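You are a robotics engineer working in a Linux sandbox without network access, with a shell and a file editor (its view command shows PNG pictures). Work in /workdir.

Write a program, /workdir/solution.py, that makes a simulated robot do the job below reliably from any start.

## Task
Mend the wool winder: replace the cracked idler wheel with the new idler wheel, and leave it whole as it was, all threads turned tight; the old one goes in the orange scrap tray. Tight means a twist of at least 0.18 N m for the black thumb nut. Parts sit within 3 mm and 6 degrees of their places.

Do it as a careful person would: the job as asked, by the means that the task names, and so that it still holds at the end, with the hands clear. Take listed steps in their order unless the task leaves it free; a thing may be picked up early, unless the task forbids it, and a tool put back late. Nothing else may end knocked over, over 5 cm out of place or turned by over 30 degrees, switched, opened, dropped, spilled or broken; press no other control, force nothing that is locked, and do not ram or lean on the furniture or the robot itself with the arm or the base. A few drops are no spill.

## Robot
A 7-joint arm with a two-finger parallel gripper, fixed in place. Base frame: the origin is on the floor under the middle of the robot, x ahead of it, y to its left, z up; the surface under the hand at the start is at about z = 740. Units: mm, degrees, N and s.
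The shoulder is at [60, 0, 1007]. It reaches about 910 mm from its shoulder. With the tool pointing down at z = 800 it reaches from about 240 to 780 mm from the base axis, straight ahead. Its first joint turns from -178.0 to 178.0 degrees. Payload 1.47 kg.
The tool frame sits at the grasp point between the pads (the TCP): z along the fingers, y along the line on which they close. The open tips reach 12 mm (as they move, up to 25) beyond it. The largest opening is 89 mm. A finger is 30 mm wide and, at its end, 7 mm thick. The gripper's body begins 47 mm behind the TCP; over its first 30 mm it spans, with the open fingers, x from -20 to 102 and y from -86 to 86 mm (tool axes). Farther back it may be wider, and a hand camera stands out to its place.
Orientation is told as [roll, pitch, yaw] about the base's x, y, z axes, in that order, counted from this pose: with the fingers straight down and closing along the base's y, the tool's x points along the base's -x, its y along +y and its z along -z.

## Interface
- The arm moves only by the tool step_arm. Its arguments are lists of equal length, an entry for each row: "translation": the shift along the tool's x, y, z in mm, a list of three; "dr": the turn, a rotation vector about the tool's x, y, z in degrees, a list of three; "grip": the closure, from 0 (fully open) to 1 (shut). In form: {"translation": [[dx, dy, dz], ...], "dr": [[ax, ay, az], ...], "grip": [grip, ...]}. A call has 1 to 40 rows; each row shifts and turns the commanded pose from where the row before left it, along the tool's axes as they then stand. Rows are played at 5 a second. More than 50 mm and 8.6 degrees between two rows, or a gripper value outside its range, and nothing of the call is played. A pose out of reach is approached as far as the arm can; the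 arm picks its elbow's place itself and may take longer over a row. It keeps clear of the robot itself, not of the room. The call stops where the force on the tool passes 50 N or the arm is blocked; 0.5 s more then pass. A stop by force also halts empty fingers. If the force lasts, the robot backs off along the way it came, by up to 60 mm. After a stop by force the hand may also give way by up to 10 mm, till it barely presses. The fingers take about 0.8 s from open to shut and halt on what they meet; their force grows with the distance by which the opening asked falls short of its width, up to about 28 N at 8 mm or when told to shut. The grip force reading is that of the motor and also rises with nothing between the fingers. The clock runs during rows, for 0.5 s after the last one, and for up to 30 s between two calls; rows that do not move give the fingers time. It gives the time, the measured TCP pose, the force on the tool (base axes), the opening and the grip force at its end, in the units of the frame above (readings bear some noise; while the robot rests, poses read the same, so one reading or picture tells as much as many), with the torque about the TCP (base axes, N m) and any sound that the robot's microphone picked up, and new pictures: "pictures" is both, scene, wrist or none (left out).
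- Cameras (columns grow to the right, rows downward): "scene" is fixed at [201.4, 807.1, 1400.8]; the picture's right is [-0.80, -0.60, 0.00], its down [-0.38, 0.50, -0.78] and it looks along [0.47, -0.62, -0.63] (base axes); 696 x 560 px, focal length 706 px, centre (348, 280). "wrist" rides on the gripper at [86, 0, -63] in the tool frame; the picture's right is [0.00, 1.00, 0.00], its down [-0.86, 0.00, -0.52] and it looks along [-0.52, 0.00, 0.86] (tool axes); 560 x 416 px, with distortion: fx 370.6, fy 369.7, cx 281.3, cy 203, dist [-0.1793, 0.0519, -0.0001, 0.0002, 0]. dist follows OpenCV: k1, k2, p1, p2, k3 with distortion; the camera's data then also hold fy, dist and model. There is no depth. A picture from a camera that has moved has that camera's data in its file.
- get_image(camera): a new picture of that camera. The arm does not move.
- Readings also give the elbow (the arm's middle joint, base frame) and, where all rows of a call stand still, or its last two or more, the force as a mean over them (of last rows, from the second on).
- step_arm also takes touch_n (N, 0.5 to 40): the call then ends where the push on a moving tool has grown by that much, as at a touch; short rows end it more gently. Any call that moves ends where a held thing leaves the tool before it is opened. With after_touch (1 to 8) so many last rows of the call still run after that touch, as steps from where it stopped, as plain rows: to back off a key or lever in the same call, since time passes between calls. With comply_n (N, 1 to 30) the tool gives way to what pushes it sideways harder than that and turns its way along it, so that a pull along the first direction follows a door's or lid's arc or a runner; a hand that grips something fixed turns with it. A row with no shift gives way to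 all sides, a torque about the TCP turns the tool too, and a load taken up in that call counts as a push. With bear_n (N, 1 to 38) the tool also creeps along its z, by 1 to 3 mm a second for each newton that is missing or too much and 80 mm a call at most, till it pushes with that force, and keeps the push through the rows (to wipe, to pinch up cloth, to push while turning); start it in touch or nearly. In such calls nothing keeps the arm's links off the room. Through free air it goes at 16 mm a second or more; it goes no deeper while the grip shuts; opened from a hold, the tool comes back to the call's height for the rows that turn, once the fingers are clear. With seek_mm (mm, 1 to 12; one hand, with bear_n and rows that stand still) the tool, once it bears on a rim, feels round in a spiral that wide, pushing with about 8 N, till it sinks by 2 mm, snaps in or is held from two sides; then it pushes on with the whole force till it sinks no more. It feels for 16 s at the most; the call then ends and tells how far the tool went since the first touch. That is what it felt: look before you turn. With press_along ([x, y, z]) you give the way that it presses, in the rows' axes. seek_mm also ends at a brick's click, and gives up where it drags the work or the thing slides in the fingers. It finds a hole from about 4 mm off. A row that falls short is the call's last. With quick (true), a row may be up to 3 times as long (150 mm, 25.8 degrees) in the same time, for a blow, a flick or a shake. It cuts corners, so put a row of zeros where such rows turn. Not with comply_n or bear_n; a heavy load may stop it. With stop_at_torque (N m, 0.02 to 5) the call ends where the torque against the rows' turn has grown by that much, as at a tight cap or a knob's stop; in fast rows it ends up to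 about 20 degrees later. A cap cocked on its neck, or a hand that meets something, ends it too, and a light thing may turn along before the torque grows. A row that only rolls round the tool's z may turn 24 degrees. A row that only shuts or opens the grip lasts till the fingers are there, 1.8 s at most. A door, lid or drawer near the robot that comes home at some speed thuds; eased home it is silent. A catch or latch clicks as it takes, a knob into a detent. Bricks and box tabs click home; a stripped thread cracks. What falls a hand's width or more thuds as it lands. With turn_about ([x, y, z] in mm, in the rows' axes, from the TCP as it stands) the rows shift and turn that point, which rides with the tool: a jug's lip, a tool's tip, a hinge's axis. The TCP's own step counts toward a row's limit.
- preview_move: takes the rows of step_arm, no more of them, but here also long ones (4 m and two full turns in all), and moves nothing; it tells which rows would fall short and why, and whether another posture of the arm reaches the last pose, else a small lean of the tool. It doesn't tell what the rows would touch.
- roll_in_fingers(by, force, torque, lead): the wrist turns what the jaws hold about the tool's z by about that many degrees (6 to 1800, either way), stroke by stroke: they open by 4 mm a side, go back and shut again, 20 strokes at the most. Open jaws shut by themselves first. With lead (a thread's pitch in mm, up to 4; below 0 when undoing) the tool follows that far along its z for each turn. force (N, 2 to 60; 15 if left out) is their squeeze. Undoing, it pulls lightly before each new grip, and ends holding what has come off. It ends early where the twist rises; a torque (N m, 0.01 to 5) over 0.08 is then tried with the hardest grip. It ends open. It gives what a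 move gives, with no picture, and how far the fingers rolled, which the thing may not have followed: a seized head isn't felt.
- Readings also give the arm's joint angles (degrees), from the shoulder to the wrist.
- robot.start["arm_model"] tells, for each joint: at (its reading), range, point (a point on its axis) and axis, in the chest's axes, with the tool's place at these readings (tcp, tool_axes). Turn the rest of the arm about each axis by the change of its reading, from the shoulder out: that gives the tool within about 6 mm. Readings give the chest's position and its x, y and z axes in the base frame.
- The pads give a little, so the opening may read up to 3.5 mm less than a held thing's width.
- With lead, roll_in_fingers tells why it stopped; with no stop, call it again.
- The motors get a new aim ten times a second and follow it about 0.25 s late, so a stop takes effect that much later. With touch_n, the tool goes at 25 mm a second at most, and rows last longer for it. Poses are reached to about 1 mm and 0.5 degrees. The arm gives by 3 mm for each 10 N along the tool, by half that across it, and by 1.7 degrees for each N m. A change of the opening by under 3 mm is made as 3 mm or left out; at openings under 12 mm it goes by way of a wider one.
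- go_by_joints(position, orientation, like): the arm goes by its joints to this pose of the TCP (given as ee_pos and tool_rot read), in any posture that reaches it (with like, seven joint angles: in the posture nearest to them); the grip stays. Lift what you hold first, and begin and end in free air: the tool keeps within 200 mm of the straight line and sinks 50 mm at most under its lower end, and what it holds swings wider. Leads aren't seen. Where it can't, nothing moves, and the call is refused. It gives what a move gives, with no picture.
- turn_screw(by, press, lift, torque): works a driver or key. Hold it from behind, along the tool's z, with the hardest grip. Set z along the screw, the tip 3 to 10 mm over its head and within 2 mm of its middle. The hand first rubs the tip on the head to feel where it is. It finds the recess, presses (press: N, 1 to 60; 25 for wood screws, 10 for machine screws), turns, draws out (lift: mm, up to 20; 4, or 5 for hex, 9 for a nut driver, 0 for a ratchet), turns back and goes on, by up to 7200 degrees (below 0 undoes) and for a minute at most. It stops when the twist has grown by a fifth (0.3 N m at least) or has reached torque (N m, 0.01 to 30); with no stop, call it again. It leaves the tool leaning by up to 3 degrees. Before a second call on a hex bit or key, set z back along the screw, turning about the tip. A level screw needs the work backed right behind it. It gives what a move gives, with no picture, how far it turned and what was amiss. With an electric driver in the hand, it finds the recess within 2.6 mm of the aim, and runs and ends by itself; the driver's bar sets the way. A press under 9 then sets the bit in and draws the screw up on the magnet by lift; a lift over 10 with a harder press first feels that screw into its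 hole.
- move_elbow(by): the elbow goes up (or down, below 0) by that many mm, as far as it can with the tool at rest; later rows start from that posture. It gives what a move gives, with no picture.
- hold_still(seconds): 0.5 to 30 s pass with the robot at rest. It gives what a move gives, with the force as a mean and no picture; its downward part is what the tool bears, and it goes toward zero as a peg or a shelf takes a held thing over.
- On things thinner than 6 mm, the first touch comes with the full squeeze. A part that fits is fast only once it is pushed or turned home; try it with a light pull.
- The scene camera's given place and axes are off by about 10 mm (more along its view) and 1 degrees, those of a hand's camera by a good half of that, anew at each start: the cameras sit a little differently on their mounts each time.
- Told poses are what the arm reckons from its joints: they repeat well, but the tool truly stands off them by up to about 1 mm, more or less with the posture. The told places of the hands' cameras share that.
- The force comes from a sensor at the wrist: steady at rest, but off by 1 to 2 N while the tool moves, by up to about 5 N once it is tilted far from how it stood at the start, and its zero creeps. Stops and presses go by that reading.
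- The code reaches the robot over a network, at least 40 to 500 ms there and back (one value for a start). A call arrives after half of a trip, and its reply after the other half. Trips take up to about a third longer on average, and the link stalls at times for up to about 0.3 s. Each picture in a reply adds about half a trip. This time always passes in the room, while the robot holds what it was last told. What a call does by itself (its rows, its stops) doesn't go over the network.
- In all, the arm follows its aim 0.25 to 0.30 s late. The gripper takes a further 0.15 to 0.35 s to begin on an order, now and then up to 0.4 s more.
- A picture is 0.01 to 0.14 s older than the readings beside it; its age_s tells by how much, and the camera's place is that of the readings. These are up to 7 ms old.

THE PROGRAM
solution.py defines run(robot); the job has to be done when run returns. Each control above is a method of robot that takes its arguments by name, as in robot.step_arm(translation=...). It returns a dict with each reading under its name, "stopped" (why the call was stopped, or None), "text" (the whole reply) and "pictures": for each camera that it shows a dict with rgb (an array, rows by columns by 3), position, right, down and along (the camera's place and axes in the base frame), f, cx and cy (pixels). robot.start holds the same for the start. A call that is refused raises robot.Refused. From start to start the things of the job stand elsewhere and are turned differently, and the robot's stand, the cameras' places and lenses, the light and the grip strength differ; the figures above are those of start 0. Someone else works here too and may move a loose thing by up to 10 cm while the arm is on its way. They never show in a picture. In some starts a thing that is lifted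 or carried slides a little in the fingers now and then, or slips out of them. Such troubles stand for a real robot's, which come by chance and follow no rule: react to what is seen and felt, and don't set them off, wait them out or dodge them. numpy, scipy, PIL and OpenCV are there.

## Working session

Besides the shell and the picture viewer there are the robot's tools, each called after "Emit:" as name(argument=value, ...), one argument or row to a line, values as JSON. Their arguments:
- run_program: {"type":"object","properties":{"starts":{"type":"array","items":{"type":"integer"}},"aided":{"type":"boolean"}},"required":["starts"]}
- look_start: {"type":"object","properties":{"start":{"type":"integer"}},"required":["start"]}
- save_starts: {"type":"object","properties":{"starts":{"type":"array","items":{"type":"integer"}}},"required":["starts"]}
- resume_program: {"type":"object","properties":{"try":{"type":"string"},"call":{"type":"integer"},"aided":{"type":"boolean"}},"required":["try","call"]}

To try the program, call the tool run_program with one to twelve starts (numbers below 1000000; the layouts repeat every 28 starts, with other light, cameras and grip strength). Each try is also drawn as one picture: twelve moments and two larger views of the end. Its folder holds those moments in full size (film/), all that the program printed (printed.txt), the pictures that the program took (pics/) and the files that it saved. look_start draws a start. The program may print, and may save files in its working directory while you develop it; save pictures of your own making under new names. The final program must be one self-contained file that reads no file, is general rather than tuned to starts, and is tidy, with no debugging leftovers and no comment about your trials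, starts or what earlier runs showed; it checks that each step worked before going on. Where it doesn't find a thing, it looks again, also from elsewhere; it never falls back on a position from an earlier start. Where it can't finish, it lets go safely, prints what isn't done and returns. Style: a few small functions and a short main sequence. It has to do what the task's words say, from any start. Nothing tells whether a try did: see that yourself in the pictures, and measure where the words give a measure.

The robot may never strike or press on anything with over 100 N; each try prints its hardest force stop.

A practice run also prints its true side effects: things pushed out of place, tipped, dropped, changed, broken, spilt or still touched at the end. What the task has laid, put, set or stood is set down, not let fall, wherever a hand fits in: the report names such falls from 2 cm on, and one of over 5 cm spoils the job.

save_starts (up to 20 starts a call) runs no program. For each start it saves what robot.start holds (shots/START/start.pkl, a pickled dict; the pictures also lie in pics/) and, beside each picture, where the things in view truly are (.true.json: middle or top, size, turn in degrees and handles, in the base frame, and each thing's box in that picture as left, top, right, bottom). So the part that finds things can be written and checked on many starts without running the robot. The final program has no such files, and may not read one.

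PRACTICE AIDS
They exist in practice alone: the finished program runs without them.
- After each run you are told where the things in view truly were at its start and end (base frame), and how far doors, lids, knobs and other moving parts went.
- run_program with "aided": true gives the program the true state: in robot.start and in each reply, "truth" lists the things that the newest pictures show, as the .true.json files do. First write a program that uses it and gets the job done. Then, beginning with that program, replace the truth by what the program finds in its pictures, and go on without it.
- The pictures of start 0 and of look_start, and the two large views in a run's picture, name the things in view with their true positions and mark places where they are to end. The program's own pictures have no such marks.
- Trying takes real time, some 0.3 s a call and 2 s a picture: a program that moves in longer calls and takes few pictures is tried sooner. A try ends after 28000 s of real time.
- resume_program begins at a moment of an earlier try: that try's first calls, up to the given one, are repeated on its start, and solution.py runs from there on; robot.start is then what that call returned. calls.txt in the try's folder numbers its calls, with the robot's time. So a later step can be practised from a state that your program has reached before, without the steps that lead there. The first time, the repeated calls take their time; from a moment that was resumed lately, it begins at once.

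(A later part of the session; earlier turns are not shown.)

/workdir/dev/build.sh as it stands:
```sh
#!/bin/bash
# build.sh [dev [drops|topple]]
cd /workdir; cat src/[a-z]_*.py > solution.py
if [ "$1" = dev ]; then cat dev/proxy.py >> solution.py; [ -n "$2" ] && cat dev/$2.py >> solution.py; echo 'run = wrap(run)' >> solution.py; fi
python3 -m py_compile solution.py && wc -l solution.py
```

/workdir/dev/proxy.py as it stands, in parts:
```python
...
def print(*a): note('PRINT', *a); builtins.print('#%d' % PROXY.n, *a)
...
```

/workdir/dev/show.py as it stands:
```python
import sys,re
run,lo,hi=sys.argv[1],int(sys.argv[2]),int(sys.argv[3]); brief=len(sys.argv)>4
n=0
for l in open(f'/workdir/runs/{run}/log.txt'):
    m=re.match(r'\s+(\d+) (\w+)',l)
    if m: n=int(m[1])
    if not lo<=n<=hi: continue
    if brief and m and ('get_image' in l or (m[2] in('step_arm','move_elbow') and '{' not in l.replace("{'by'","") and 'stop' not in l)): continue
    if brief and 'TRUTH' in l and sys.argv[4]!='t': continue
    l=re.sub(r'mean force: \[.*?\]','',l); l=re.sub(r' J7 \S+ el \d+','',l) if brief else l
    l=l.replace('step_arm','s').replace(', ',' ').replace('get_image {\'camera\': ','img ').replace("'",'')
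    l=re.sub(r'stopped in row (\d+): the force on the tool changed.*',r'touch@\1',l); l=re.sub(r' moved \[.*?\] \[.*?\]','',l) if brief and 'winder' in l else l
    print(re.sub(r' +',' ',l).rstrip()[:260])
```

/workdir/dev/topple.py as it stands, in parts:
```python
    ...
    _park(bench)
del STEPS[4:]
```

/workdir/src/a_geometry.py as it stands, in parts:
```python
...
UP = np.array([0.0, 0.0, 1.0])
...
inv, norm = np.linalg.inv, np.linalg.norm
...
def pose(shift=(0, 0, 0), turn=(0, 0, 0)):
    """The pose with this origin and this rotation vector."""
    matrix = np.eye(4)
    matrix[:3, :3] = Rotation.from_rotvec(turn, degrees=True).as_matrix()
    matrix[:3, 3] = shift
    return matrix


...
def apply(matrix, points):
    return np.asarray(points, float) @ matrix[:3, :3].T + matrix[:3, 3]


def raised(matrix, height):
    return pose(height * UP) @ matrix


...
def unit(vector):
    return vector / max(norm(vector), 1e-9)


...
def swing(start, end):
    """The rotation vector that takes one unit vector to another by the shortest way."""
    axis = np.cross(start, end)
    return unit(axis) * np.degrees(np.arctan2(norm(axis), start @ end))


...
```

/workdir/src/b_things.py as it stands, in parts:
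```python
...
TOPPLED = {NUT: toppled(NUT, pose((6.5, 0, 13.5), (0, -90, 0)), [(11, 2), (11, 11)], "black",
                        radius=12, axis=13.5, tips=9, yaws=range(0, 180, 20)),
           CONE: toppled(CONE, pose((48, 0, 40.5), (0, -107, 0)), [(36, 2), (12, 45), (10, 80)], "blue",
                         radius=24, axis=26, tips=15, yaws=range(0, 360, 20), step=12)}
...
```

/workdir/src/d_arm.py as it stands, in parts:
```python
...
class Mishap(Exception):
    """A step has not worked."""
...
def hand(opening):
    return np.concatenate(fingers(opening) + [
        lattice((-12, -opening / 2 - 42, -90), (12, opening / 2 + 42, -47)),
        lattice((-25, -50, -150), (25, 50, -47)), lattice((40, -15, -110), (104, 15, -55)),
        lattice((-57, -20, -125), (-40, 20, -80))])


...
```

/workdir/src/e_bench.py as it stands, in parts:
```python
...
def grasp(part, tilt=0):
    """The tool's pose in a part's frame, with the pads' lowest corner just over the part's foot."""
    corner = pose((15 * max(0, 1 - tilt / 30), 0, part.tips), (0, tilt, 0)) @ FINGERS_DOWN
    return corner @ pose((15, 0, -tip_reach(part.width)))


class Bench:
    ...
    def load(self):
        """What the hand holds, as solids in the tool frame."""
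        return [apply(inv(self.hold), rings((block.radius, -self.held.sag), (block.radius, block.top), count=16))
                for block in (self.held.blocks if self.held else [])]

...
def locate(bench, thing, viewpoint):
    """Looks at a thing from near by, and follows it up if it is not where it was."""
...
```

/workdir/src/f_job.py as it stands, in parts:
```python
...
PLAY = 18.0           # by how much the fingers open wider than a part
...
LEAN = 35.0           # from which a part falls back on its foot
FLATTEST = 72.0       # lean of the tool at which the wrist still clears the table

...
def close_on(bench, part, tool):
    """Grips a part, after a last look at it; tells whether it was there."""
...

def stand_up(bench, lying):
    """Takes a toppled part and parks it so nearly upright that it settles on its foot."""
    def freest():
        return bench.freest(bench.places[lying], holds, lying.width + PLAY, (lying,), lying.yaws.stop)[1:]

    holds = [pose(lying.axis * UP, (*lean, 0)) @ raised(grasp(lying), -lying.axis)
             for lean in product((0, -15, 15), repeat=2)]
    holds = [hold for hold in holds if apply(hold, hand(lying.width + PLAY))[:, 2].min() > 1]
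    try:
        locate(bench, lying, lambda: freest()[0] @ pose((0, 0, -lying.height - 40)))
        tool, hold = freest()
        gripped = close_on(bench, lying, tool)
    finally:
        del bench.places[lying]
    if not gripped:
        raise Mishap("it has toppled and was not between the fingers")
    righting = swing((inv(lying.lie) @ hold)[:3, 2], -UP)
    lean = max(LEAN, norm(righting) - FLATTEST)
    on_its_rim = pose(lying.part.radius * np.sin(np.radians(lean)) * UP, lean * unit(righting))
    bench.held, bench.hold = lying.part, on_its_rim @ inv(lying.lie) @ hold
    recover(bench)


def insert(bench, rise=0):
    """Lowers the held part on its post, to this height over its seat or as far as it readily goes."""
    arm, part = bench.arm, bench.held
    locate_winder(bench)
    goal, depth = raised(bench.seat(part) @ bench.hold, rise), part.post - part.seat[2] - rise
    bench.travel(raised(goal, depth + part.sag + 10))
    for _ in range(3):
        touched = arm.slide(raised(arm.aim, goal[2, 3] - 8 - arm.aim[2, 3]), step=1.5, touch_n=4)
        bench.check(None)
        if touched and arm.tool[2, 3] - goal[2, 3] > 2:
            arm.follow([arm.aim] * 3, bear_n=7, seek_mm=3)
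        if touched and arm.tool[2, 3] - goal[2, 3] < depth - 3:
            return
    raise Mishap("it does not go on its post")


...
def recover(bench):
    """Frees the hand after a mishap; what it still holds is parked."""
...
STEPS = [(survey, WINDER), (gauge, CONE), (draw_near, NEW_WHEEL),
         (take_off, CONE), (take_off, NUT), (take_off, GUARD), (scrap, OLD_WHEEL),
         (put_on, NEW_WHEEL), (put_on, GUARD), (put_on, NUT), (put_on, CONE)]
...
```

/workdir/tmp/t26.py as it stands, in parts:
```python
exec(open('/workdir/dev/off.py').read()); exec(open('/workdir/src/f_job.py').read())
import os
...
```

View /workdir/runs/030_start187/film.png

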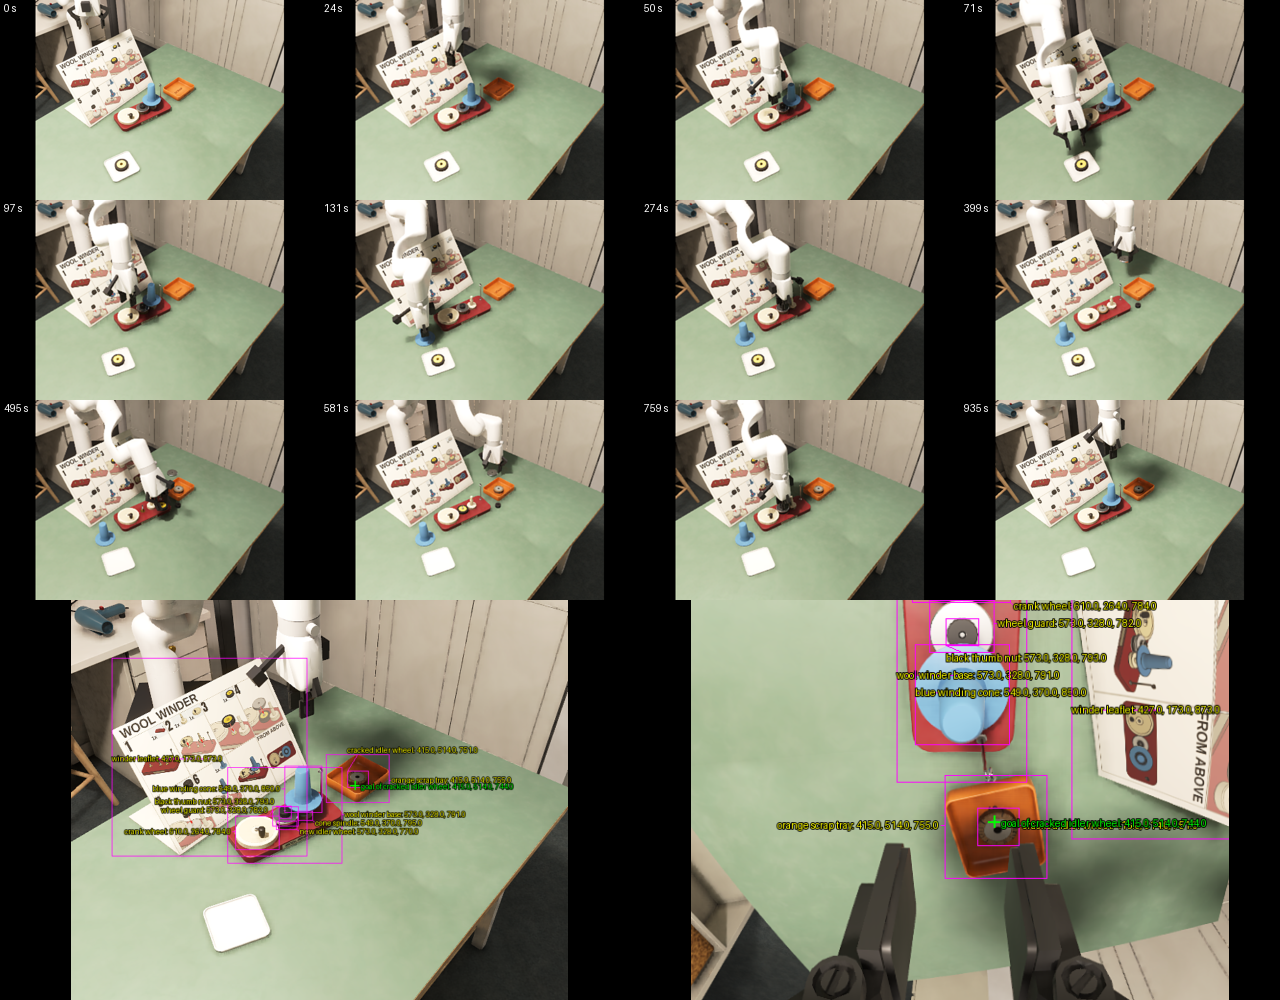

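```bash
cd /workdir && for s in 187 271 299; do grep -B3 "SPOT spares dish True" runs/030_start$s/log.txt | grep -c . ; python3 - <<E
import pickle,numpy as np
F=pickle.load(open('/workdir/runs/030_start$s/fits.pkl','rb'))
best={}
for f in F:
    if f[2]=='spares dish' and f[5]>best.get(f[0],(0,))[0]: best[f[0]]=(round(f[5],2),f[4][:2,3].round().tolist())
print(best)
E
done; cp -r src tmp/src_v2; dev/build.sh dev topple
```

```text
19
{22: (np.float64(0.63), [858.0, 244.0]), 37: (np.float64(0.95), [856.0, 242.0]), 44: (np.float64(0.97), [832.0, 227.0]), 47: (np.float64(0.97), [832.0, 227.0])}
19
{22: (np.float64(0.7), [857.0, 242.0]), 37: (np.float64(0.92), [856.0, 240.0]), 44: (np.float64(0.97), [829.0, 228.0]), 47: (np.float64(0.97), [829.0, 228.0])}
19
{22: (np.float64(0.63), [861.0, 241.0]), 38: (np.float64(0.97), [857.0, 239.0]), 45: (np.float64(0.97), [831.0, 226.0]), 48: (np.float64(0.97), [831.0, 226.0])}
1299 solution.py
```

Emit:
run_program(
  starts=[90,91,95,98,99,102,103,106],
  aided=true,
)

```text
start 90: the program ran to its end; ended at 216 s after 101 calls; force stops 0; side effects: none; picture: runs/031_start90/film.png
truly, at the start (base frame, mm): wool winder base middle [670.0, 331.0, 791.0], turned -71.0 degrees; crank wheel middle [646.0, 402.0, 784.0], turned -71.0 degrees; cone spindle middle [686.0, 286.0, 795.0], turned -71.0 degrees; new idler wheel middle [636.0, 593.0, 751.0], turned -60.0 degrees; wheel guard middle [670.0, 331.0, 782.0], turned -71.0 degrees; blue winding cone middle [686.0, 286.0, 850.0], turned -71.0 degrees; black thumb nut middle [670.0, 331.0, 793.0], turned -71.0 degrees; cracked idler wheel middle [670.0, 331.0, 770.0], turned -71.0 degrees; orange scrap tray inside top [641.0, 42.0, 744.0],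 turned -119.0 degrees; orange scrap tray middle [641.0, 42.0, 755.0], turned -119.0 degrees
truly, at the end (base frame, mm): wool winder base middle [670.0, 331.0, 791.0], turned -71.0 degrees; crank wheel middle [646.0, 402.0, 784.0], turned -71.0 degrees; cone spindle middle [686.0, 286.0, 795.0], turned -71.0 degrees; new idler wheel middle [636.0, 593.0, 751.0], turned -60.0 degrees; wheel guard middle [670.0, 331.0, 782.0], turned -71.0 degrees; blue winding cone middle [560.0, 239.0, 784.0], turned -57.0 degrees; black thumb nut middle [670.0, 331.0, 793.0], turned -71.0 degrees; cracked idler wheel middle [670.0, 331.0, 770.0], turned -71.0 degrees; orange scrap tray inside top [641.0, 42.0, 744.0], turned -119.0 degrees; orange scrap tray middle [641.0, 42.0, 755.0], turned -119.0 degrees; winder leaflet middle [885.0, 297.0, 873.0], turned -90.0 degrees
#50 blue winding cone: LAID
#102 real 267.2757263183594 cpu 14.179861935

start 91: the program ran to its end; ended at 235 s after 101 calls; force stops 0; side effects: none; picture: runs/031_start91/film.png
truly, at the start (base frame, mm): wool winder base middle [678.0, 76.0, 791.0], turned -86.0 degrees; crank wheel middle [673.0, 150.0, 784.0], turned -86.0 degrees; cone spindle middle [682.0, 27.0, 795.0], turned -86.0 degrees; new idler wheel middle [650.0, 335.0, 751.0], turned -96.0 degrees; wheel guard middle [678.0, 76.0, 782.0], turned -86.0 degrees; blue winding cone middle [682.0, 27.0, 850.0], turned -86.0 degrees; black thumb nut middle [678.0, 76.0, 793.0], turned -86.0 degrees; cracked idler wheel middle [678.0, 76.0, 770.0], turned -86.0 degrees; orange scrap tray inside top [666.0, -247.0, 744.0], turned -72.0 degrees
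truly, at the end (base frame, mm): wool winder base middle [678.0, 76.0, 791.0], turned -86.0 degrees; crank wheel middle [673.0, 150.0, 784.0], turned -86.0 degrees; cone spindle middle [682.0, 27.0, 795.0], turned -87.0 degrees; new idler wheel middle [650.0, 335.0, 751.0], turned -96.0 degrees; wheel guard middle [678.0, 76.0, 782.0], turned -86.0 degrees; blue winding cone middle [544.0, 42.0, 784.0], turned -71.0 degrees; black thumb nut middle [678.0, 76.0, 793.0], turned -86.0 degrees; cracked idler wheel middle [678.0, 76.0, 770.0], turned -86.0 degrees; orange scrap tray inside top [666.0, -247.0, 744.0], turned -72.0 degrees; winder leaflet middle [914.0, 93.0, 873.0], turned -89.0 degrees; orange scrap tray middle [666.0, -247.0, 755.0], turned -72.0 degrees; white spares dish middle [650.0, 335.0, 744.0], turned -96.0 degrees
#50 blue winding cone: LAID
#102 real 270.9826204776764 cpu 14.399157631

start 95: the program ran to its end; ended at 280 s after 104 calls; force stops 0; side effects: none; picture: runs/031_start95/film.png
truly, at the start (base frame, mm): wool winder base middle [538.0, 158.0, 791.0], turned 104.0 degrees; crank wheel middle [556.0, 85.0, 784.0], turned 104.0 degrees; cone spindle middle [526.0, 205.0, 795.0], turned 104.0 degrees; new idler wheel middle [622.0, -98.0, 751.0], turned 118.0 degrees; wheel guard middle [538.0, 158.0, 782.0], turned 104.0 degrees; blue winding cone middle [526.0, 205.0, 850.0], turned 104.0 degrees; black thumb nut middle [538.0, 158.0, 793.0], turned 104.0 degrees; cracked idler wheel middle [538.0, 158.0, 770.0], turned 104.0 degrees; orange scrap tray inside top [568.0, 448.0, 744.0], turned 113.0 degrees; winder leaflet middle [337.0, 298.0, 873.0], turned 91.0 degrees
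truly, at the end (base frame, mm): wool winder base middle [538.0, 158.0, 791.0], turned 104.0 degrees; crank wheel middle [556.0, 85.0, 784.0], turned 104.0 degrees; cone spindle middle [526.0, 205.0, 795.0], turned 104.0 degrees; new idler wheel middle [622.0, -98.0, 751.0], turned 118.0 degrees; wheel guard middle [538.0, 158.0, 782.0], turned 104.0 degrees; blue winding cone middle [686.0, 129.0, 784.0], turned 57.0 degrees; black thumb nut middle [538.0, 158.0, 793.0], turned 104.0 degrees; cracked idler wheel middle [538.0, 158.0, 770.0], turned 104.0 degrees; orange scrap tray inside top [568.0, 448.0, 744.0], turned 113.0 degrees; white spares dish middle [622.0, -98.0, 744.0], turned 118.0 degrees
#51 blue winding cone: LAID
#105 real 348.0724594593048 cpu 22.805479146

start 98: the program ran to its end; ended at 227 s after 103 calls; force stops 0; side effects: none; picture: runs/031_start98/film.png
truly, at the start (base frame, mm): wool winder base middle [608.0, 290.0, 791.0], turned 142.0 degrees; crank wheel middle [667.0, 245.0, 784.0], turned 142.0 degrees; cone spindle middle [570.0, 320.0, 795.0], turned 142.0 degrees; new idler wheel middle [817.0, 158.0, 751.0], turned 105.0 degrees; wheel guard middle [608.0, 290.0, 782.0], turned 142.0 degrees; blue winding cone middle [570.0, 320.0, 850.0], turned 142.0 degrees; black thumb nut middle [608.0, 290.0, 793.0], turned 142.0 degrees; cracked idler wheel middle [608.0, 290.0, 770.0], turned 142.0 degrees; orange scrap tray inside top [417.0, 562.0, 744.0], turned 133.0 degrees; winder leaflet middle [471.0, 152.0, 873.0], turned 136.0 degrees; orange scrap tray middle [417.0, 562.0, 755.0], turned 133.0 degrees
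truly, at the end (base frame, mm): wool winder base middle [608.0, 290.0, 791.0], turned 142.0 degrees; crank wheel middle [667.0, 245.0, 784.0], turned 142.0 degrees; cone spindle middle [570.0, 320.0, 795.0], turned 142.0 degrees; new idler wheel middle [817.0, 158.0, 751.0], turned 105.0 degrees; wheel guard middle [608.0, 290.0, 782.0], turned 142.0 degrees; blue winding cone middle [338.0, 448.0, 784.0], turned 48.0 degrees; black thumb nut middle [608.0, 290.0, 793.0], turned 142.0 degrees; cracked idler wheel middle [608.0, 290.0, 770.0], turned 142.0 degrees; orange scrap tray inside top [417.0, 562.0, 744.0], turned 133.0 degrees; orange scrap tray middle [417.0, 562.0, 755.0], turned 133.0 degrees; winder leaflet middle [471.0, 152.0, 873.0], turned 136.0 degrees
#50 blue winding cone: LAID
#104 real 267.3205831050873 cpu 16.891679645

start 99: the program ran to its end; ended at 232 s after 100 calls; force stops 0; side effects: none; picture: runs/031_start99/film.png
truly, at the start (base frame, mm): wool winder base middle [507.0, 395.0, 791.0], turned 155.0 degrees; crank wheel middle [575.0, 364.0, 784.0], turned 155.0 degrees; cone spindle middle [463.0, 416.0, 795.0], turned 155.0 degrees; new idler wheel middle [777.0, 208.0, 751.0], turned 115.0 degrees; wheel guard middle [507.0, 395.0, 782.0], turned 155.0 degrees; blue winding cone middle [463.0, 416.0, 850.0], turned 155.0 degrees; black thumb nut middle [507.0, 395.0, 793.0], turned 155.0 degrees; cracked idler wheel middle [507.0, 395.0, 770.0], turned 155.0 degrees; orange scrap tray inside top [348.0, 572.0, 744.0], turned 120.0 degrees; winder leaflet middle [378.0, 217.0, 873.0], turned 136.0 degrees; orange scrap tray middle [348.0, 572.0, 755.0], turned 120.0 degrees
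truly, at the end (base frame, mm): wool winder base middle [507.0, 395.0, 791.0], turned 155.0 degrees; crank wheel middle [575.0, 364.0, 784.0], turned 155.0 degrees; cone spindle middle [463.0, 416.0, 795.0], turned 155.0 degrees; new idler wheel middle [777.0, 208.0, 751.0], turned 115.0 degrees; wheel guard middle [507.0, 395.0, 782.0], turned 155.0 degrees; blue winding cone middle [225.0, 516.0, 784.0], turned 147.0 degrees; black thumb nut middle [507.0, 395.0, 793.0], turned 155.0 degrees; cracked idler wheel middle [507.0, 395.0, 770.0], turned 155.0 degrees; orange scrap tray inside top [348.0, 572.0, 744.0], turned 120.0 degrees; orange scrap tray middle [348.0, 572.0, 755.0], turned 120.0 degrees; winder leaflet middle [378.0, 217.0, 873.0], turned 136.0 degrees
#50 blue winding cone: LAID
#101 real 284.77147817611694 cpu 18.237341921

start 102: the program ran to its end; ended at 448 s after 167 calls; force stops 0; side effects: none; picture: runs/031_start102/film.png
truly, at the start (base frame, mm): wool winder base middle [440.0, -492.0, 791.0], turned 59.0 degrees; crank wheel middle [401.0, -556.0, 784.0], turned 59.0 degrees; cone spindle middle [465.0, -451.0, 795.0], turned 59.0 degrees; new idler wheel middle [256.0, -659.0, 751.0], turned 40.0 degrees; wheel guard middle [440.0, -492.0, 782.0], turned 59.0 degrees; blue winding cone middle [465.0, -451.0, 850.0], turned 59.0 degrees; black thumb nut middle [440.0, -492.0, 793.0], turned 59.0 degrees; cracked idler wheel middle [440.0, -492.0, 770.0], turned 59.0 degrees; orange scrap tray inside top [659.0, -263.0, 744.0], turned 69.0 degrees; winder leaflet middle [284.0, -307.0, 873.0], turned 45.0 degrees
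truly, at the end (base frame, mm): wool winder base middle [440.0, -492.0, 791.0], turned 59.0 degrees; crank wheel middle [401.0, -556.0, 784.0], turned 59.0 degrees; cone spindle middle [465.0, -451.0, 795.0], turned 59.0 degrees; new idler wheel middle [260.0, -659.0, 751.0], turned 38.0 degrees; wheel guard middle [440.0, -492.0, 782.0], turned 59.0 degrees; blue winding cone middle [111.0, -630.0, 784.0], turned 18.0 degrees; black thumb nut middle [440.0, -492.0, 793.0], turned 59.0 degrees; cracked idler wheel middle [440.0, -492.0, 770.0], turned 59.0 degrees; orange scrap tray inside top [659.0, -263.0, 744.0], turned 69.0 degrees; white spares dish middle [257.0, -659.0, 744.0], turned 40.0 degrees; winder leaflet middle [284.0, -307.0, 873.0], turned 45.0 degrees
#52 blue winding cone: LAID
#108 blue winding cone: it was not between the fingers
#168 real 541.4562578201294 cpu 38.227591869

start 103: the program ran to its end; ended at 272 s after 124 calls; force stops 0; side effects: none; picture: runs/031_start103/film.png
truly, at the start (base frame, mm): wool winder base middle [573.0, 328.0, 791.0], turned 120.0 degrees; crank wheel middle [610.0, 264.0, 784.0], turned 120.0 degrees; cone spindle middle [549.0, 370.0, 795.0], turned 120.0 degrees; new idler wheel middle [856.0, 240.0, 751.0], turned 117.0 degrees; wheel guard middle [573.0, 328.0, 782.0], turned 120.0 degrees; blue winding cone middle [549.0, 370.0, 850.0], turned 120.0 degrees; black thumb nut middle [573.0, 328.0, 793.0], turned 120.0 degrees; cracked idler wheel middle [573.0, 328.0, 770.0], turned 120.0 degrees; orange scrap tray inside top [415.0, 514.0, 744.0], turned 134.0 degrees; orange scrap tray middle [415.0, 514.0, 755.0], turned 134.0 degrees
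truly, at the end (base frame, mm): wool winder base middle [573.0, 328.0, 791.0], turned 120.0 degrees; crank wheel middle [610.0, 264.0, 784.0], turned 120.0 degrees; cone spindle middle [549.0, 371.0, 795.0], turned 121.0 degrees; new idler wheel middle [832.0, 226.0, 751.0], turned 110.0 degrees; wheel guard middle [573.0, 328.0, 782.0], turned 120.0 degrees; blue winding cone middle [261.0, 484.0, 784.0], turned 26.0 degrees; black thumb nut middle [573.0, 328.0, 793.0], turned 120.0 degrees; cracked idler wheel middle [573.0, 328.0, 770.0], turned 120.0 degrees; orange scrap tray inside top [415.0, 514.0, 744.0], turned 134.0 degrees; orange scrap tray middle [415.0, 514.0, 755.0], turned 134.0 degrees; winder leaflet middle [427.0, 173.0, 873.0], turned 136.0 degrees
#73 blue winding cone: LAID
#125 real 339.87081694602966 cpu 23.077757805

start 106: the program ran to its end; ended at 292 s after 106 calls; force stops 0; side effects: none; picture: runs/031_start106/film.png
truly, at the start (base frame, mm): wool winder base middle [600.0, 122.0, 791.0], turned 92.0 degrees; crank wheel middle [603.0, 47.0, 784.0], turned 92.0 degrees; cone spindle middle [598.0, 170.0, 795.0], turned 92.0 degrees; new idler wheel middle [639.0, -191.0, 751.0], turned 62.0 degrees; wheel guard middle [600.0, 122.0, 782.0], turned 92.0 degrees; blue winding cone middle [598.0, 170.0, 850.0], turned 92.0 degrees; black thumb nut middle [600.0, 122.0, 793.0], turned 92.0 degrees; cracked idler wheel middle [600.0, 122.0, 770.0], turned 92.0 degrees; orange scrap tray inside top [597.0, 399.0, 744.0], turned 104.0 degrees; winder leaflet middle [416.0, 70.0, 873.0], turned 90.0 degrees; white spares dish middle [639.0, -191.0, 744.0], turned 62.0 degrees
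truly, at the end (base frame, mm): wool winder base middle [600.0, 122.0, 791.0], turned 92.0 degrees; crank wheel middle [603.0, 47.0, 784.0], turned 92.0 degrees; cone spindle middle [598.0, 170.0, 795.0], turned 92.0 degrees; new idler wheel middle [639.0, -191.0, 751.0], turned 62.0 degrees; wheel guard middle [600.0, 122.0, 782.0], turned 92.0 degrees; blue winding cone middle [438.0, 455.0, 784.0], turned 36.0 degrees; black thumb nut middle [600.0, 122.0, 793.0], turned 92.0 degrees; cracked idler wheel middle [600.0, 122.0, 770.0], turned 92.0 degrees; orange scrap tray inside top [597.0, 399.0, 744.0], turned 104.0 degrees; orange scrap tray middle [597.0, 399.0, 755.0], turned 104.0 degrees
#53 blue winding cone: LAID
#107 real 370.00657749176025 cpu 37.437768784
```

```bash
cd /workdir && python3 dev/show.py 031_start102 52 112 t | grep -v "^ fit" | cut -c1-200 | head -70
```

```text
 search blue winding cone 4 0.69 [ 107.7 -581.3 740. ] err [ 4.7 -14.3 0. ] z 36.0 tilt 0.0/107
 SPOT blue winding cone False
 search toppled blue winding cone 4 0.92 [ 97.7 -564.7 740. ]
 SPOT toppled blue winding cone True like 0.92
 66 s 8 {touch_n: 8} t 185.2 p [124.0 -587.1 895.0] r [0.1 15.1 -41.8] F [-0.2 -0.1 0.4] Tz -0.02 o 54.3
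 SPOT toppled blue winding cone True like 0.85
 69 s 3 {touch_n: 8} t 190.3 p [116.1 -579.7 852.0] r [0.1 15.1 -41.8] F [-0.1 -0.3 0.4] Tz -0.02 o 54.3
 71 s 20 {touch_n: 5} t 195.9 p [101.2 -566.8 779.9] r [0.1 15.1 -41.8] F [-0.1 -0.2 0.3] Tz -0.03 o 54.3
 TRUTH moved blue winding cone [102.0 -567.0 767.0] -> [103.0 -567.0 822.0] tilt 107
 TRUTH moved blue winding cone [103.0 -567.0 822.0] -> [86.0 -607.0 843.0] tilt 129
 TRUTH moved blue winding cone [86.0 -607.0 843.0] -> [118.0 -626.0 844.0] tilt 75
 TRUTH moved blue winding cone [118.0 -626.0 844.0] -> [141.0 -633.0 845.0] tilt 50
 78 s 1 {touch_n: 8} t 220.0 p [132.1 -628.2 854.1] r [0.2 71.8 150.6] F [1.7 -2.7 -1.7] Tz 0.2 o 36.3
 TRUTH moved blue winding cone [141.0 -633.0 845.0] -> [142.0 -634.0 800.0] tilt 50
 79 s 37 {touch_n: 2.5} t 227.4 p [133.0 -628.9 809.0] r [0.1 71.8 150.5] F [2.0 -2.8 -0.6] Tz 0.21 o 36.3 touch@33
 TRUTH moved blue winding cone [142.0 -634.0 800.0] -> [156.0 -641.0 795.0] tilt 65
 TRUTH moved new idler wheel [256.0 -659.0 751.0] -> [260.0 -659.0 751.0] tilt 0
 TRUTH moved blue winding cone [156.0 -641.0 795.0] -> [192.0 -647.0 769.0] tilt 104
 84 s 1 {touch_n: 8} t 238.0 p [110.8 -615.3 867.3] r [0.1 0.2 149.9] F [0.3 0.1 0.2] Tz -0.02 o 49.5
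 search blue winding cone 1 0.78 [ 171.5 -653.7 740. ] err [-20.5 -6.7 -0. ] z 33.0 tilt 0.0/104
 SPOT blue winding cone False
 search blue winding cone 4 0.79 [ 174.2 -650.4 740. ] err [-17.8 -3.4 -0. ] z 33.0 tilt 0.0/104
 SPOT blue winding cone False
 search toppled blue winding cone 4 0.92 [ 194.9 -649.7 744. ]
 SPOT toppled blue winding cone False
 search blue winding cone 4 0.78 [ 174.2 -650.4 740. ] err [-17.8 -3.4 -0. ] z 33.0 tilt 0.0/104
 SPOT blue winding cone False
 search blue winding cone 1 0.68 [ 244. -642.3 758. ] err [52. 4.7 -0. ] z 51.0 tilt 0.0/104
 search blue winding cone 4 0.74 [ 174.6 -641.6 740. ] err [-17.4 5.4 -0. ] z 33.0 tilt 0.0/104
 SPOT blue winding cone False
 search toppled blue winding cone 4 0.94 [ 197.3 -647.6 744. ]
 SPOT toppled blue winding cone True like 0.93
 106 s 10 {touch_n: 8} t 300.5 p [110.8 -616.6 864.4] r [-0.2 -0.3 165.1] F [0.0 0.3 0.0] Tz -0.02 o 53.7
PRINT blue winding cone: it was not between the fingers
```

```bash
cd /workdir && python3 - <<'E'
p='src/f_job.py'; s=open(p).read()
old=s[s.index('def stand_up'):s.index('def insert')]
new='''def stand_up(bench, lying):
    """Takes a toppled part and parks it so nearly upright that it settles on its foot."""
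    def righting(hold):
        return swing((inv(lying.lie) @ hold)[:3, 2], -UP)

    def freest():
        holds = [pose(lying.axis * UP, (*lean, 0)) @ raised(grasp(lying), -lying.axis)
                 for lean in product((0, -15, 15), repeat=2)]
        holds = [hold for hold in holds if norm(righting(hold)) < LEAN + FLATTEST
                 and apply(hold, hand(lying.width + PLAY))[:, 2].min() > 1]
        return bench.freest(bench.places[lying], holds, lying.width + PLAY, (lying,), lying.yaws.stop)[1:]

    try:
        locate(bench, lying, lambda: freest()[0] @ pose((0, 0, -lying.height - 40)))
        tool, chosen = freest()
        gripped = close_on(bench, lying, tool)
    finally:
        del bench.places[lying]
    if not gripped:
        raise Mishap("it has toppled and was not between the fingers")
    on_its_rim = pose(lying.part.radius * np.sin(np.radians(LEAN)) * UP, LEAN * unit(righting(chosen)))
    bench.held, bench.hold = lying.part, on_its_rim @ inv(lying.lie) @ chosen
    recover(bench)


'''
s=s.replace(old,new).replace('FLATTEST = 72.0 ','FLATTEST = 73.0 ')
open(p,'w').write(s)
p='dev/topple.py'; s=open(p).read()
s=s.replace('del STEPS[4:]','del STEPS[5:]')
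open(p,'w').write(s)
E
python3 - <<'E'
exec(open('/workdir/dev/off.py').read()); exec(open('/workdir/src/f_job.py').read())
for lying in TOPPLED.values():
    for lean in product((0,-15,15),repeat=2):
        h=pose(lying.axis*UP,(*lean,0))@raised(grasp(lying),-lying.axis)
        print(lying.name,lean,round(norm(swing((inv(lying.lie)@h)[:3,2],-UP)),1),round(apply(h,hand(lying.width+PLAY))[:,2].min(),1))
E
dev/build.sh dev topple
```

```text
toppled black thumb nut (0, 0) 90.0 10.5
toppled black thumb nut (0, -15) 75.0 6.7
toppled black thumb nut (0, 15) 105.0 6.7
toppled black thumb nut (-15, 0) 90.0 2.9
toppled black thumb nut (-15, -15) 75.2 -0.7
toppled black thumb nut (-15, 15) 104.8 -0.7
toppled black thumb nut (15, 0) 90.0 2.9
toppled black thumb nut (15, -15) 75.2 -0.7
toppled black thumb nut (15, 15) 104.8 -0.7
toppled blue winding cone (0, 0) 107.0 17.6
toppled blue winding cone (0, -15) 92.0 14.0
toppled blue winding cone (0, 15) 122.0 14.0
toppled blue winding cone (-15, 0) 106.4 9.0
toppled blue winding cone (-15, -15) 91.6 5.6
toppled blue winding cone (-15, 15) 121.1 5.6
toppled blue winding cone (15, 0) 106.4 9.0
toppled blue winding cone (15, -15) 91.6 5.6
toppled blue winding cone (15, 15) 121.1 5.6
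1301 solution.py
```

Emit:
run_program(
  starts=[90,95,98,99,102,106],
  aided=true,
)

```text
start 90: the program ran to its end; ended at 559 s after 175 calls; force stops 0; side effects: none; picture: runs/032_start90/film.png
truly, at the start (base frame, mm): wool winder base middle [670.0, 331.0, 791.0], turned -71.0 degrees; crank wheel middle [646.0, 402.0, 784.0], turned -71.0 degrees; cone spindle middle [686.0, 286.0, 795.0], turned -71.0 degrees; new idler wheel middle [636.0, 593.0, 751.0], turned -60.0 degrees; wheel guard middle [670.0, 331.0, 782.0], turned -71.0 degrees; blue winding cone middle [686.0, 286.0, 850.0], turned -71.0 degrees; black thumb nut middle [670.0, 331.0, 793.0], turned -71.0 degrees; cracked idler wheel middle [670.0, 331.0, 770.0], turned -71.0 degrees; orange scrap tray inside top [641.0, 42.0, 744.0], turned -119.0 degrees; orange scrap tray middle [641.0, 42.0, 755.0], turned -119.0 degrees
truly, at the end (base frame, mm): wool winder base middle [670.0, 331.0, 791.0], turned -71.0 degrees; crank wheel middle [646.0, 402.0, 784.0], turned -71.0 degrees; cone spindle middle [686.0, 286.0, 795.0], turned -71.0 degrees; new idler wheel middle [636.0, 593.0, 751.0], turned -60.0 degrees; wheel guard middle [670.0, 331.0, 782.0], turned -71.0 degrees; blue winding cone middle [544.0, 285.0, 784.0], turned -92.0 degrees; black thumb nut middle [605.0, 194.0, 746.0], turned 35.0 degrees; cracked idler wheel middle [670.0, 331.0, 770.0], turned -71.0 degrees; orange scrap tray inside top [641.0, 42.0, 744.0], turned -119.0 degrees; orange scrap tray middle [641.0, 42.0, 755.0], turned -119.0 degrees; winder leaflet middle [885.0, 297.0, 873.0], turned -90.0 degrees
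#50 blue winding cone: LAID
#124 black thumb nut: LAID
#176 real 1022.0387091636658 cpu 21.786251176

start 95: the program ran to its end; ended at 990 s after 292 calls; force stops 0; side effects: none; picture: runs/032_start95/film.png
truly, at the start (base frame, mm): wool winder base middle [538.0, 158.0, 791.0], turned 104.0 degrees; crank wheel middle [556.0, 85.0, 784.0], turned 104.0 degrees; cone spindle middle [526.0, 205.0, 795.0], turned 104.0 degrees; new idler wheel middle [622.0, -98.0, 751.0], turned 118.0 degrees; wheel guard middle [538.0, 158.0, 782.0], turned 104.0 degrees; blue winding cone middle [526.0, 205.0, 850.0], turned 104.0 degrees; black thumb nut middle [538.0, 158.0, 793.0], turned 104.0 degrees; cracked idler wheel middle [538.0, 158.0, 770.0], turned 104.0 degrees; orange scrap tray inside top [568.0, 448.0, 744.0], turned 113.0 degrees; winder leaflet middle [337.0, 298.0, 873.0], turned 91.0 degrees
truly, at the end (base frame, mm): wool winder base middle [537.0, 158.0, 791.0], turned 104.0 degrees; crank wheel middle [555.0, 85.0, 784.0], turned 104.0 degrees; cone spindle middle [526.0, 205.0, 795.0], turned 104.0 degrees; new idler wheel middle [622.0, -98.0, 751.0], turned 118.0 degrees; wheel guard middle [537.0, 158.0, 782.0], turned 104.0 degrees; blue winding cone middle [703.0, 97.0, 784.0], turned 126.0 degrees; black thumb nut middle [476.0, -8.0, 746.0], turned 162.0 degrees; cracked idler wheel middle [537.0, 158.0, 770.0], turned 104.0 degrees; orange scrap tray inside top [568.0, 448.0, 744.0], turned 113.0 degrees; white spares dish middle [622.0, -98.0, 744.0], turned 118.0 degrees; winder leaflet middle [337.0, 299.0, 873.0], turned 91.0 degrees
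#51 blue winding cone: LAID
#77 blue winding cone: it has slipped out of the fingers
#143 black thumb nut: LAID
#231 black thumb nut: it was not between the fingers
#293 real 1520.5458390712738 cpu 64.272664848

start 98: the program ran to its end; ended at 789 s after 264 calls; force stops 0; side effects: none; picture: runs/032_start98/film.png
truly, at the start (base frame, mm): wool winder base middle [608.0, 290.0, 791.0], turned 142.0 degrees; crank wheel middle [667.0, 245.0, 784.0], turned 142.0 degrees; cone spindle middle [570.0, 320.0, 795.0], turned 142.0 degrees; new idler wheel middle [817.0, 158.0, 751.0], turned 105.0 degrees; wheel guard middle [608.0, 290.0, 782.0], turned 142.0 degrees; blue winding cone middle [570.0, 320.0, 850.0], turned 142.0 degrees; black thumb nut middle [608.0, 290.0, 793.0], turned 142.0 degrees; cracked idler wheel middle [608.0, 290.0, 770.0], turned 142.0 degrees; orange scrap tray inside top [417.0, 562.0, 744.0], turned 133.0 degrees; winder leaflet middle [471.0, 152.0, 873.0], turned 136.0 degrees; orange scrap tray middle [417.0, 562.0, 755.0], turned 133.0 degrees
truly, at the end (base frame, mm): wool winder base middle [608.0, 290.0, 791.0], turned 142.0 degrees; crank wheel middle [667.0, 245.0, 784.0], turned 142.0 degrees; cone spindle middle [570.0, 320.0, 795.0], turned 142.0 degrees; new idler wheel middle [817.0, 158.0, 751.0], turned 105.0 degrees; wheel guard middle [608.0, 290.0, 782.0], turned 142.0 degrees; blue winding cone middle [338.0, 446.0, 784.0], turned 12.0 degrees; black thumb nut middle [310.0, 471.0, 750.0], turned 31.0 degrees; cracked idler wheel middle [608.0, 290.0, 770.0], turned 142.0 degrees; orange scrap tray inside top [417.0, 562.0, 744.0], turned 133.0 degrees; winder leaflet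 middle [471.0, 152.0, 873.0], turned 136.0 degrees; white spares dish middle [817.0, 158.0, 744.0], turned 105.0 degrees
#50 blue winding cone: LAID
#122 black thumb nut: it has slipped out of the fingers
#143 black thumb nut: it was not between the fingers
#205 black thumb nut: it was not between the fingers
#250 black thumb nut: the arm fell short
#265 real 1277.7679660320282 cpu 57.05388571

start 99: the program ran to its end; ended at 542 s after 157 calls; force stops 0; side effects: none; picture: runs/032_start99/film.png
truly, at the start (base frame, mm): wool winder base middle [507.0, 395.0, 791.0], turned 155.0 degrees; crank wheel middle [575.0, 364.0, 784.0], turned 155.0 degrees; cone spindle middle [463.0, 416.0, 795.0], turned 155.0 degrees; new idler wheel middle [777.0, 208.0, 751.0], turned 115.0 degrees; wheel guard middle [507.0, 395.0, 782.0], turned 155.0 degrees; blue winding cone middle [463.0, 416.0, 850.0], turned 155.0 degrees; black thumb nut middle [507.0, 395.0, 793.0], turned 155.0 degrees; cracked idler wheel middle [507.0, 395.0, 770.0], turned 155.0 degrees; orange scrap tray inside top [348.0, 572.0, 744.0], turned 120.0 degrees; winder leaflet middle [378.0, 217.0, 873.0], turned 136.0 degrees; orange scrap tray middle [348.0, 572.0, 755.0], turned 120.0 degrees
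truly, at the end (base frame, mm): wool winder base middle [507.0, 395.0, 791.0], turned 155.0 degrees; crank wheel middle [575.0, 364.0, 784.0], turned 155.0 degrees; cone spindle middle [463.0, 416.0, 795.0], turned 156.0 degrees; new idler wheel middle [777.0, 208.0, 751.0], turned 115.0 degrees; wheel guard middle [507.0, 395.0, 782.0], turned 155.0 degrees; blue winding cone middle [208.0, 527.0, 784.0], turned 64.0 degrees; black thumb nut middle [614.0, 241.0, 746.0], turned -69.0 degrees; cracked idler wheel middle [507.0, 395.0, 770.0], turned 155.0 degrees; orange scrap tray inside top [348.0, 572.0, 744.0], turned 120.0 degrees; winder leaflet middle [378.0, 217.0, 873.0], turned 136.0 degrees; white spares dish middle [777.0, 208.0, 744.0], turned 115.0 degrees
#50 blue winding cone: LAID
#125 black thumb nut: LAID
#158 real 970.8249640464783 cpu 28.906386585

start 102: the program ran to its end; ended at 672 s after 182 calls; force stops 0; side effects: none; picture: runs/032_start102/film.png
truly, at the start (base frame, mm): wool winder base middle [440.0, -492.0, 791.0], turned 59.0 degrees; crank wheel middle [401.0, -556.0, 784.0], turned 59.0 degrees; cone spindle middle [465.0, -451.0, 795.0], turned 59.0 degrees; new idler wheel middle [256.0, -659.0, 751.0], turned 40.0 degrees; wheel guard middle [440.0, -492.0, 782.0], turned 59.0 degrees; blue winding cone middle [465.0, -451.0, 850.0], turned 59.0 degrees; black thumb nut middle [440.0, -492.0, 793.0], turned 59.0 degrees; cracked idler wheel middle [440.0, -492.0, 770.0], turned 59.0 degrees; orange scrap tray inside top [659.0, -263.0, 744.0], turned 69.0 degrees; winder leaflet middle [284.0, -307.0, 873.0], turned 45.0 degrees
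truly, at the end (base frame, mm): wool winder base middle [440.0, -492.0, 791.0], turned 59.0 degrees; crank wheel middle [401.0, -556.0, 784.0], turned 59.0 degrees; cone spindle middle [465.0, -451.0, 795.0], turned 59.0 degrees; new idler wheel middle [256.0, -659.0, 751.0], turned 40.0 degrees; wheel guard middle [440.0, -492.0, 782.0], turned 59.0 degrees; blue winding cone middle [108.0, -626.0, 784.0], turned -7.0 degrees; black thumb nut middle [528.0, -297.0, 746.0], turned 69.0 degrees; cracked idler wheel middle [440.0, -492.0, 770.0], turned 59.0 degrees; orange scrap tray inside top [659.0, -263.0, 744.0], turned 69.0 degrees; winder leaflet middle [284.0, -307.0, 873.0], turned 45.0 degrees; orange scrap tray middle [659.0, -263.0, 755.0], turned 69.0 degrees
#52 blue winding cone: LAID
#129 black thumb nut: LAID
#183 real 1160.875423669815 cpu 54.287531117

start 106: the program ran to its end; ended at 684 s after 187 calls; force stops 0; side effects: none; picture: runs/032_start106/film.png
truly, at the start (base frame, mm): wool winder base middle [600.0, 122.0, 791.0], turned 92.0 degrees; crank wheel middle [603.0, 47.0, 784.0], turned 92.0 degrees; cone spindle middle [598.0, 170.0, 795.0], turned 92.0 degrees; new idler wheel middle [639.0, -191.0, 751.0], turned 62.0 degrees; wheel guard middle [600.0, 122.0, 782.0], turned 92.0 degrees; blue winding cone middle [598.0, 170.0, 850.0], turned 92.0 degrees; black thumb nut middle [600.0, 122.0, 793.0], turned 92.0 degrees; cracked idler wheel middle [600.0, 122.0, 770.0], turned 92.0 degrees; orange scrap tray inside top [597.0, 399.0, 744.0], turned 104.0 degrees; winder leaflet middle [416.0, 70.0, 873.0], turned 90.0 degrees; white spares dish middle [639.0, -191.0, 744.0], turned 62.0 degrees
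truly, at the end (base frame, mm): wool winder base middle [600.0, 122.0, 791.0], turned 92.0 degrees; crank wheel middle [603.0, 47.0, 784.0], turned 92.0 degrees; cone spindle middle [598.0, 170.0, 795.0], turned 92.0 degrees; new idler wheel middle [639.0, -191.0, 751.0], turned 62.0 degrees; wheel guard middle [600.0, 122.0, 782.0], turned 92.0 degrees; blue winding cone middle [450.0, 450.0, 784.0], turned 34.0 degrees; black thumb nut middle [705.0, -14.0, 746.0], turned -92.0 degrees; cracked idler wheel middle [600.0, 122.0, 770.0], turned 92.0 degrees; orange scrap tray inside top [597.0, 399.0, 744.0], turned 104.0 degrees; white spares dish middle [639.0, -191.0, 744.0], turned 62.0 degrees; winder leaflet middle [416.0, 70.0, 873.0], turned 90.0 degrees
#53 blue winding cone: LAID
#128 black thumb nut: LAID
#188 real 1189.567776441574 cpu 62.854444891
```

```bash
cd /workdir; python3 dev/show.py 032_start98 112 265 t | grep -v "^ fit" | cut -c1-170 | head -120
```

```text
 112 roll_in_fingers 0 {by: -720 lead: -1 force: 40} t 291.1 p [608.3 290.8 815.4] r [-0.2 0.4 -38.1] F [0.1 -0.2 0.4] Tz 0.0 o 40.7 ;fingers rolled: -720.0;strokes: 5
 113 roll_in_fingers 0 {by: -720 lead: -1 force: 40} t 356.5 p [608.2 290.8 818.5] r [-0.2 0.2 -37.8] F [0.1 -0.1 0.1] Tz 0.0 o 40.7 ;fingers rolled: -720.0;strokes: 5
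 TRUTH moved black thumb nut [608.0 290.0 797.0] -> [609.0 290.0 804.0] tilt 0
 114 roll_in_fingers 0 {by: -720 lead: -1 force: 40} t 419.0 p [609.2 290.1 826.5] r [-1.1 0.1 -38.0] F [-0.2 -0.1 0.0] Tz 0.0 o 26.7 fingers rolled: -720.0;strokes: 5;st
 TRUTH moved black thumb nut [609.0 290.0 804.0] -> [608.0 291.0 818.0] tilt 0
 TRUTH moved black thumb nut [609.0 290.0 818.0] -> [512.0 317.0 999.0] tilt 19
 TRUTH moved black thumb nut [512.0 317.0 999.0] -> [303.0 380.0 1010.0] tilt 60
 TRUTH moved black thumb nut [303.0 380.0 1010.0] -> [285.0 446.0 757.0] tilt 134
 121 s 4 t 448.2 p [228.1 383.2 1020.7] r [-0.3 70.2 -135.2] F [-2.0 -0.4 -2.6] Tz -0.21 o 0.0 heard: thud;stopped in row 4: the held thing left the tool; the commanded p
PRINT black thumb nut: it has slipped out of the fingers
 TRUTH moved black thumb nut [285.0 446.0 757.0] -> [310.0 471.0 750.0] tilt 0
 search black thumb nut 4 0.92 [309.4 468.6 748. ] err [-0.6 -2.4 -0. ] z 4.0 tilt 0.0/0
 SPOT black thumb nut True like 0.91 err [-0.5 -1.2 -0. ] z 4.0 tilt 0.0/0
 136 s 11 {touch_n: 8} t 493.5 p [294.3 485.0 839.0] r [0.3 20.1 135.1] F [-0.7 -0.1 -0.5] Tz 0.05 o 14.0
 search black thumb nut 1 0.81 [311.5 471.1 748. ] err [ 1.5 0.1 -0. ] z 4.0 tilt 0.0/0
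 SPOT black thumb nut True like 0.80 err [ 1.1 -0.4 -0. ] z 4.0 tilt 0.0/0
 141 s 3 {touch_n: 8} t 500.8 p [306.9 475.2 798.4] r [-0.2 19.9 135.0] F [-0.7 -0.2 -0.4] Tz 0.06 o 44.8
PRINT black thumb nut: it was not between the fingers
 SPOT wool winder True like 0.92 err [0.6 1.1 0. ] z 0.0 tilt 0.0/0
 search black thumb nut 4 0.73 [688.1 268. 777. ] err [ 378.1 -203. -0. ] z 33.0 tilt 0.0/0
 SPOT black thumb nut False
 search toppled black thumb nut 4 0.68 [763.4 189.4 744. ]
 SPOT toppled black thumb nut False
 search black thumb nut 4 0.73 [688.1 268. 777. ] err [ 378.1 -203. -0. ] z 33.0 tilt 0.0/0
 SPOT black thumb nut True like 0.71 err [ 377.8 -204.9 -0. ] z 33.0 tilt 0.0/0
 166 s 9 {touch_n: 8} t 563.1 p [695.6 273.6 869.2] r [-0.1 -0.1 -134.9] F [-0.1 -0.2 0.2] Tz 0.0 o 44.8
 search black thumb nut 1 0.72 [694.5 284.8 777. ] err [ 384.5 -186.2 -0. ] z 33.0 tilt 0.0/0
 SPOT black thumb nut True like 0.48 err [ 298.9 -178.8 0. ] z 42.0 tilt 0.0/0
 170 s 1 {touch_n: 8} t 569.3 p [608.5 290.9 878.2] r [0.0 0.0 142.3] F [-0.1 -0.4 0.1] Tz 0.0 o 44.8
 search black thumb nut 1 0.70 [685.6 272.2 777. ] err [ 375.6 -198.8 -0. ] z 33.0 tilt 0.0/0
 SPOT black thumb nut False
 search black thumb nut 4 0.71 [684.2 269.5 777. ] err [ 374.2 -201.5 -0. ] z 33.0 tilt 0.0/0
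 SPOT black thumb nut False
 search toppled black thumb nut 4 0.70 [762.9 188.2 744. ]
 SPOT toppled black thumb nut False
 search black thumb nut 4 0.71 [684.2 269.5 777. ] err [ 374.2 -201.5 -0. ] z 33.0 tilt 0.0/0
 SPOT black thumb nut False
 search black thumb nut 1 0.72 [641.9 256.4 777. ] err [ 331.9 -214.6 -0. ] z 33.0 tilt 0.0/0
 search black thumb nut 4 0.70 [683.9 269.8 777. ] err [ 373.9 -201.2 -0. ] z 33.0 tilt 0.0/0
 SPOT black thumb nut False
 search toppled black thumb nut 4 0.71 [761.3 183.8 744. ]
 SPOT toppled black thumb nut False
 search black thumb nut 4 0.70 [683.9 269.8 777. ] err [ 373.9 -201.2 -0. ] z 33.0 tilt 0.0/0
 SPOT black thumb nut False
 search black thumb nut 4 0.89 [315.3 471.2 748. ] err [ 5.3 0.2 -0. ] z 4.0 tilt 0.0/0
 SPOT black thumb nut True like 0.88 err [ 2.2 0.7 -0. ] z 4.0 tilt 0.0/0
 200 s 11 {touch_n: 8} t 649.0 p [296.9 486.6 839.8] r [0.2 19.7 135.3] F [-0.5 -0.4 -0.8] Tz 0.05 o 44.8
 SPOT black thumb nut True like 0.73 err [ 0.8 0.1 -0. ] z 4.0 tilt 0.0/0
 203 s 3 {touch_n: 8} t 653.5 p [305.8 475.8 798.3] r [-0.1 20.2 134.7] F [-0.8 -0.1 -0.9] Tz 0.06 o 44.8
PRINT black thumb nut: it was not between the fingers
 SPOT wool winder True like 0.92 err [ 0.6 1. -0. ] z 0.0 tilt 0.0/0
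 search black thumb nut 4 0.74 [688.3 268.5 777. ] err [ 378.3 -202.5 -0. ] z 33.0 tilt 0.0/0
 SPOT black thumb nut False
 search toppled black thumb nut 4 0.71 [765. 192.5 744. ]
 SPOT toppled black thumb nut False
 search black thumb nut 4 0.74 [688.3 268.5 777. ] err [ 378.3 -202.5 -0. ] z 33.0 tilt 0.0/0
 SPOT black thumb nut True like 0.72 err [ 378.1 -204.9 -0. ] z 33.0 tilt 0.0/0
 228 s 9 {touch_n: 8} t 716.0 p [695.5 274.2 869.2] r [-0.2 0.0 -135.0] F [0.1 0.0 0.1] Tz 0.01 o 44.8
 SPOT black thumb nut False
 search black thumb nut 4 0.80 [861.4 685.4 740. ] err [551.4 214.4 -0. ] z -4.0 tilt 0.0/0
 SPOT black thumb nut False
 search toppled black thumb nut 4 0.71 [764.8 188.1 744. ]
 SPOT toppled black thumb nut False
 search black thumb nut 4 0.80 [861.4 685.4 740. ] err [551.4 214.4 -0. ] z -4.0 tilt 0.0/0
 SPOT black thumb nut False
 search black thumb nut 1 0.74 [ 476.6 -113.7 740. ] err [ 166.6 -584.7 -0. ] z -4.0 tilt 0.0/0
 search black thumb nut 4 0.75 [ 235.3 -310.4 740. ] err [ -74.7 -781.4 -0. ] z -4.0 tilt 0.0/0
 SPOT black thumb nut False
 search toppled black thumb nut 4 0.70 [ 240.6 -311. 740. ]
 SPOT toppled black thumb nut True like 0.67
 249 s 12 {touch_n: 8} t 768.7 p [670.0 236.7 1056.4] r [1.3 3.0 -125.7] F [0.1 -0.1 -0.3] Tz 0.0 o 44.8 out of reach approached as far as the arm can: row 1 (row 1: join
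PRINT black thumb nut: the arm fell short
 SPOT wool winder True like 0.90 err [0.5 0.8 0.1] z 0.0 tilt 0.0/0
PRINT real 1277.7679660320282 cpu 57.05388571
```

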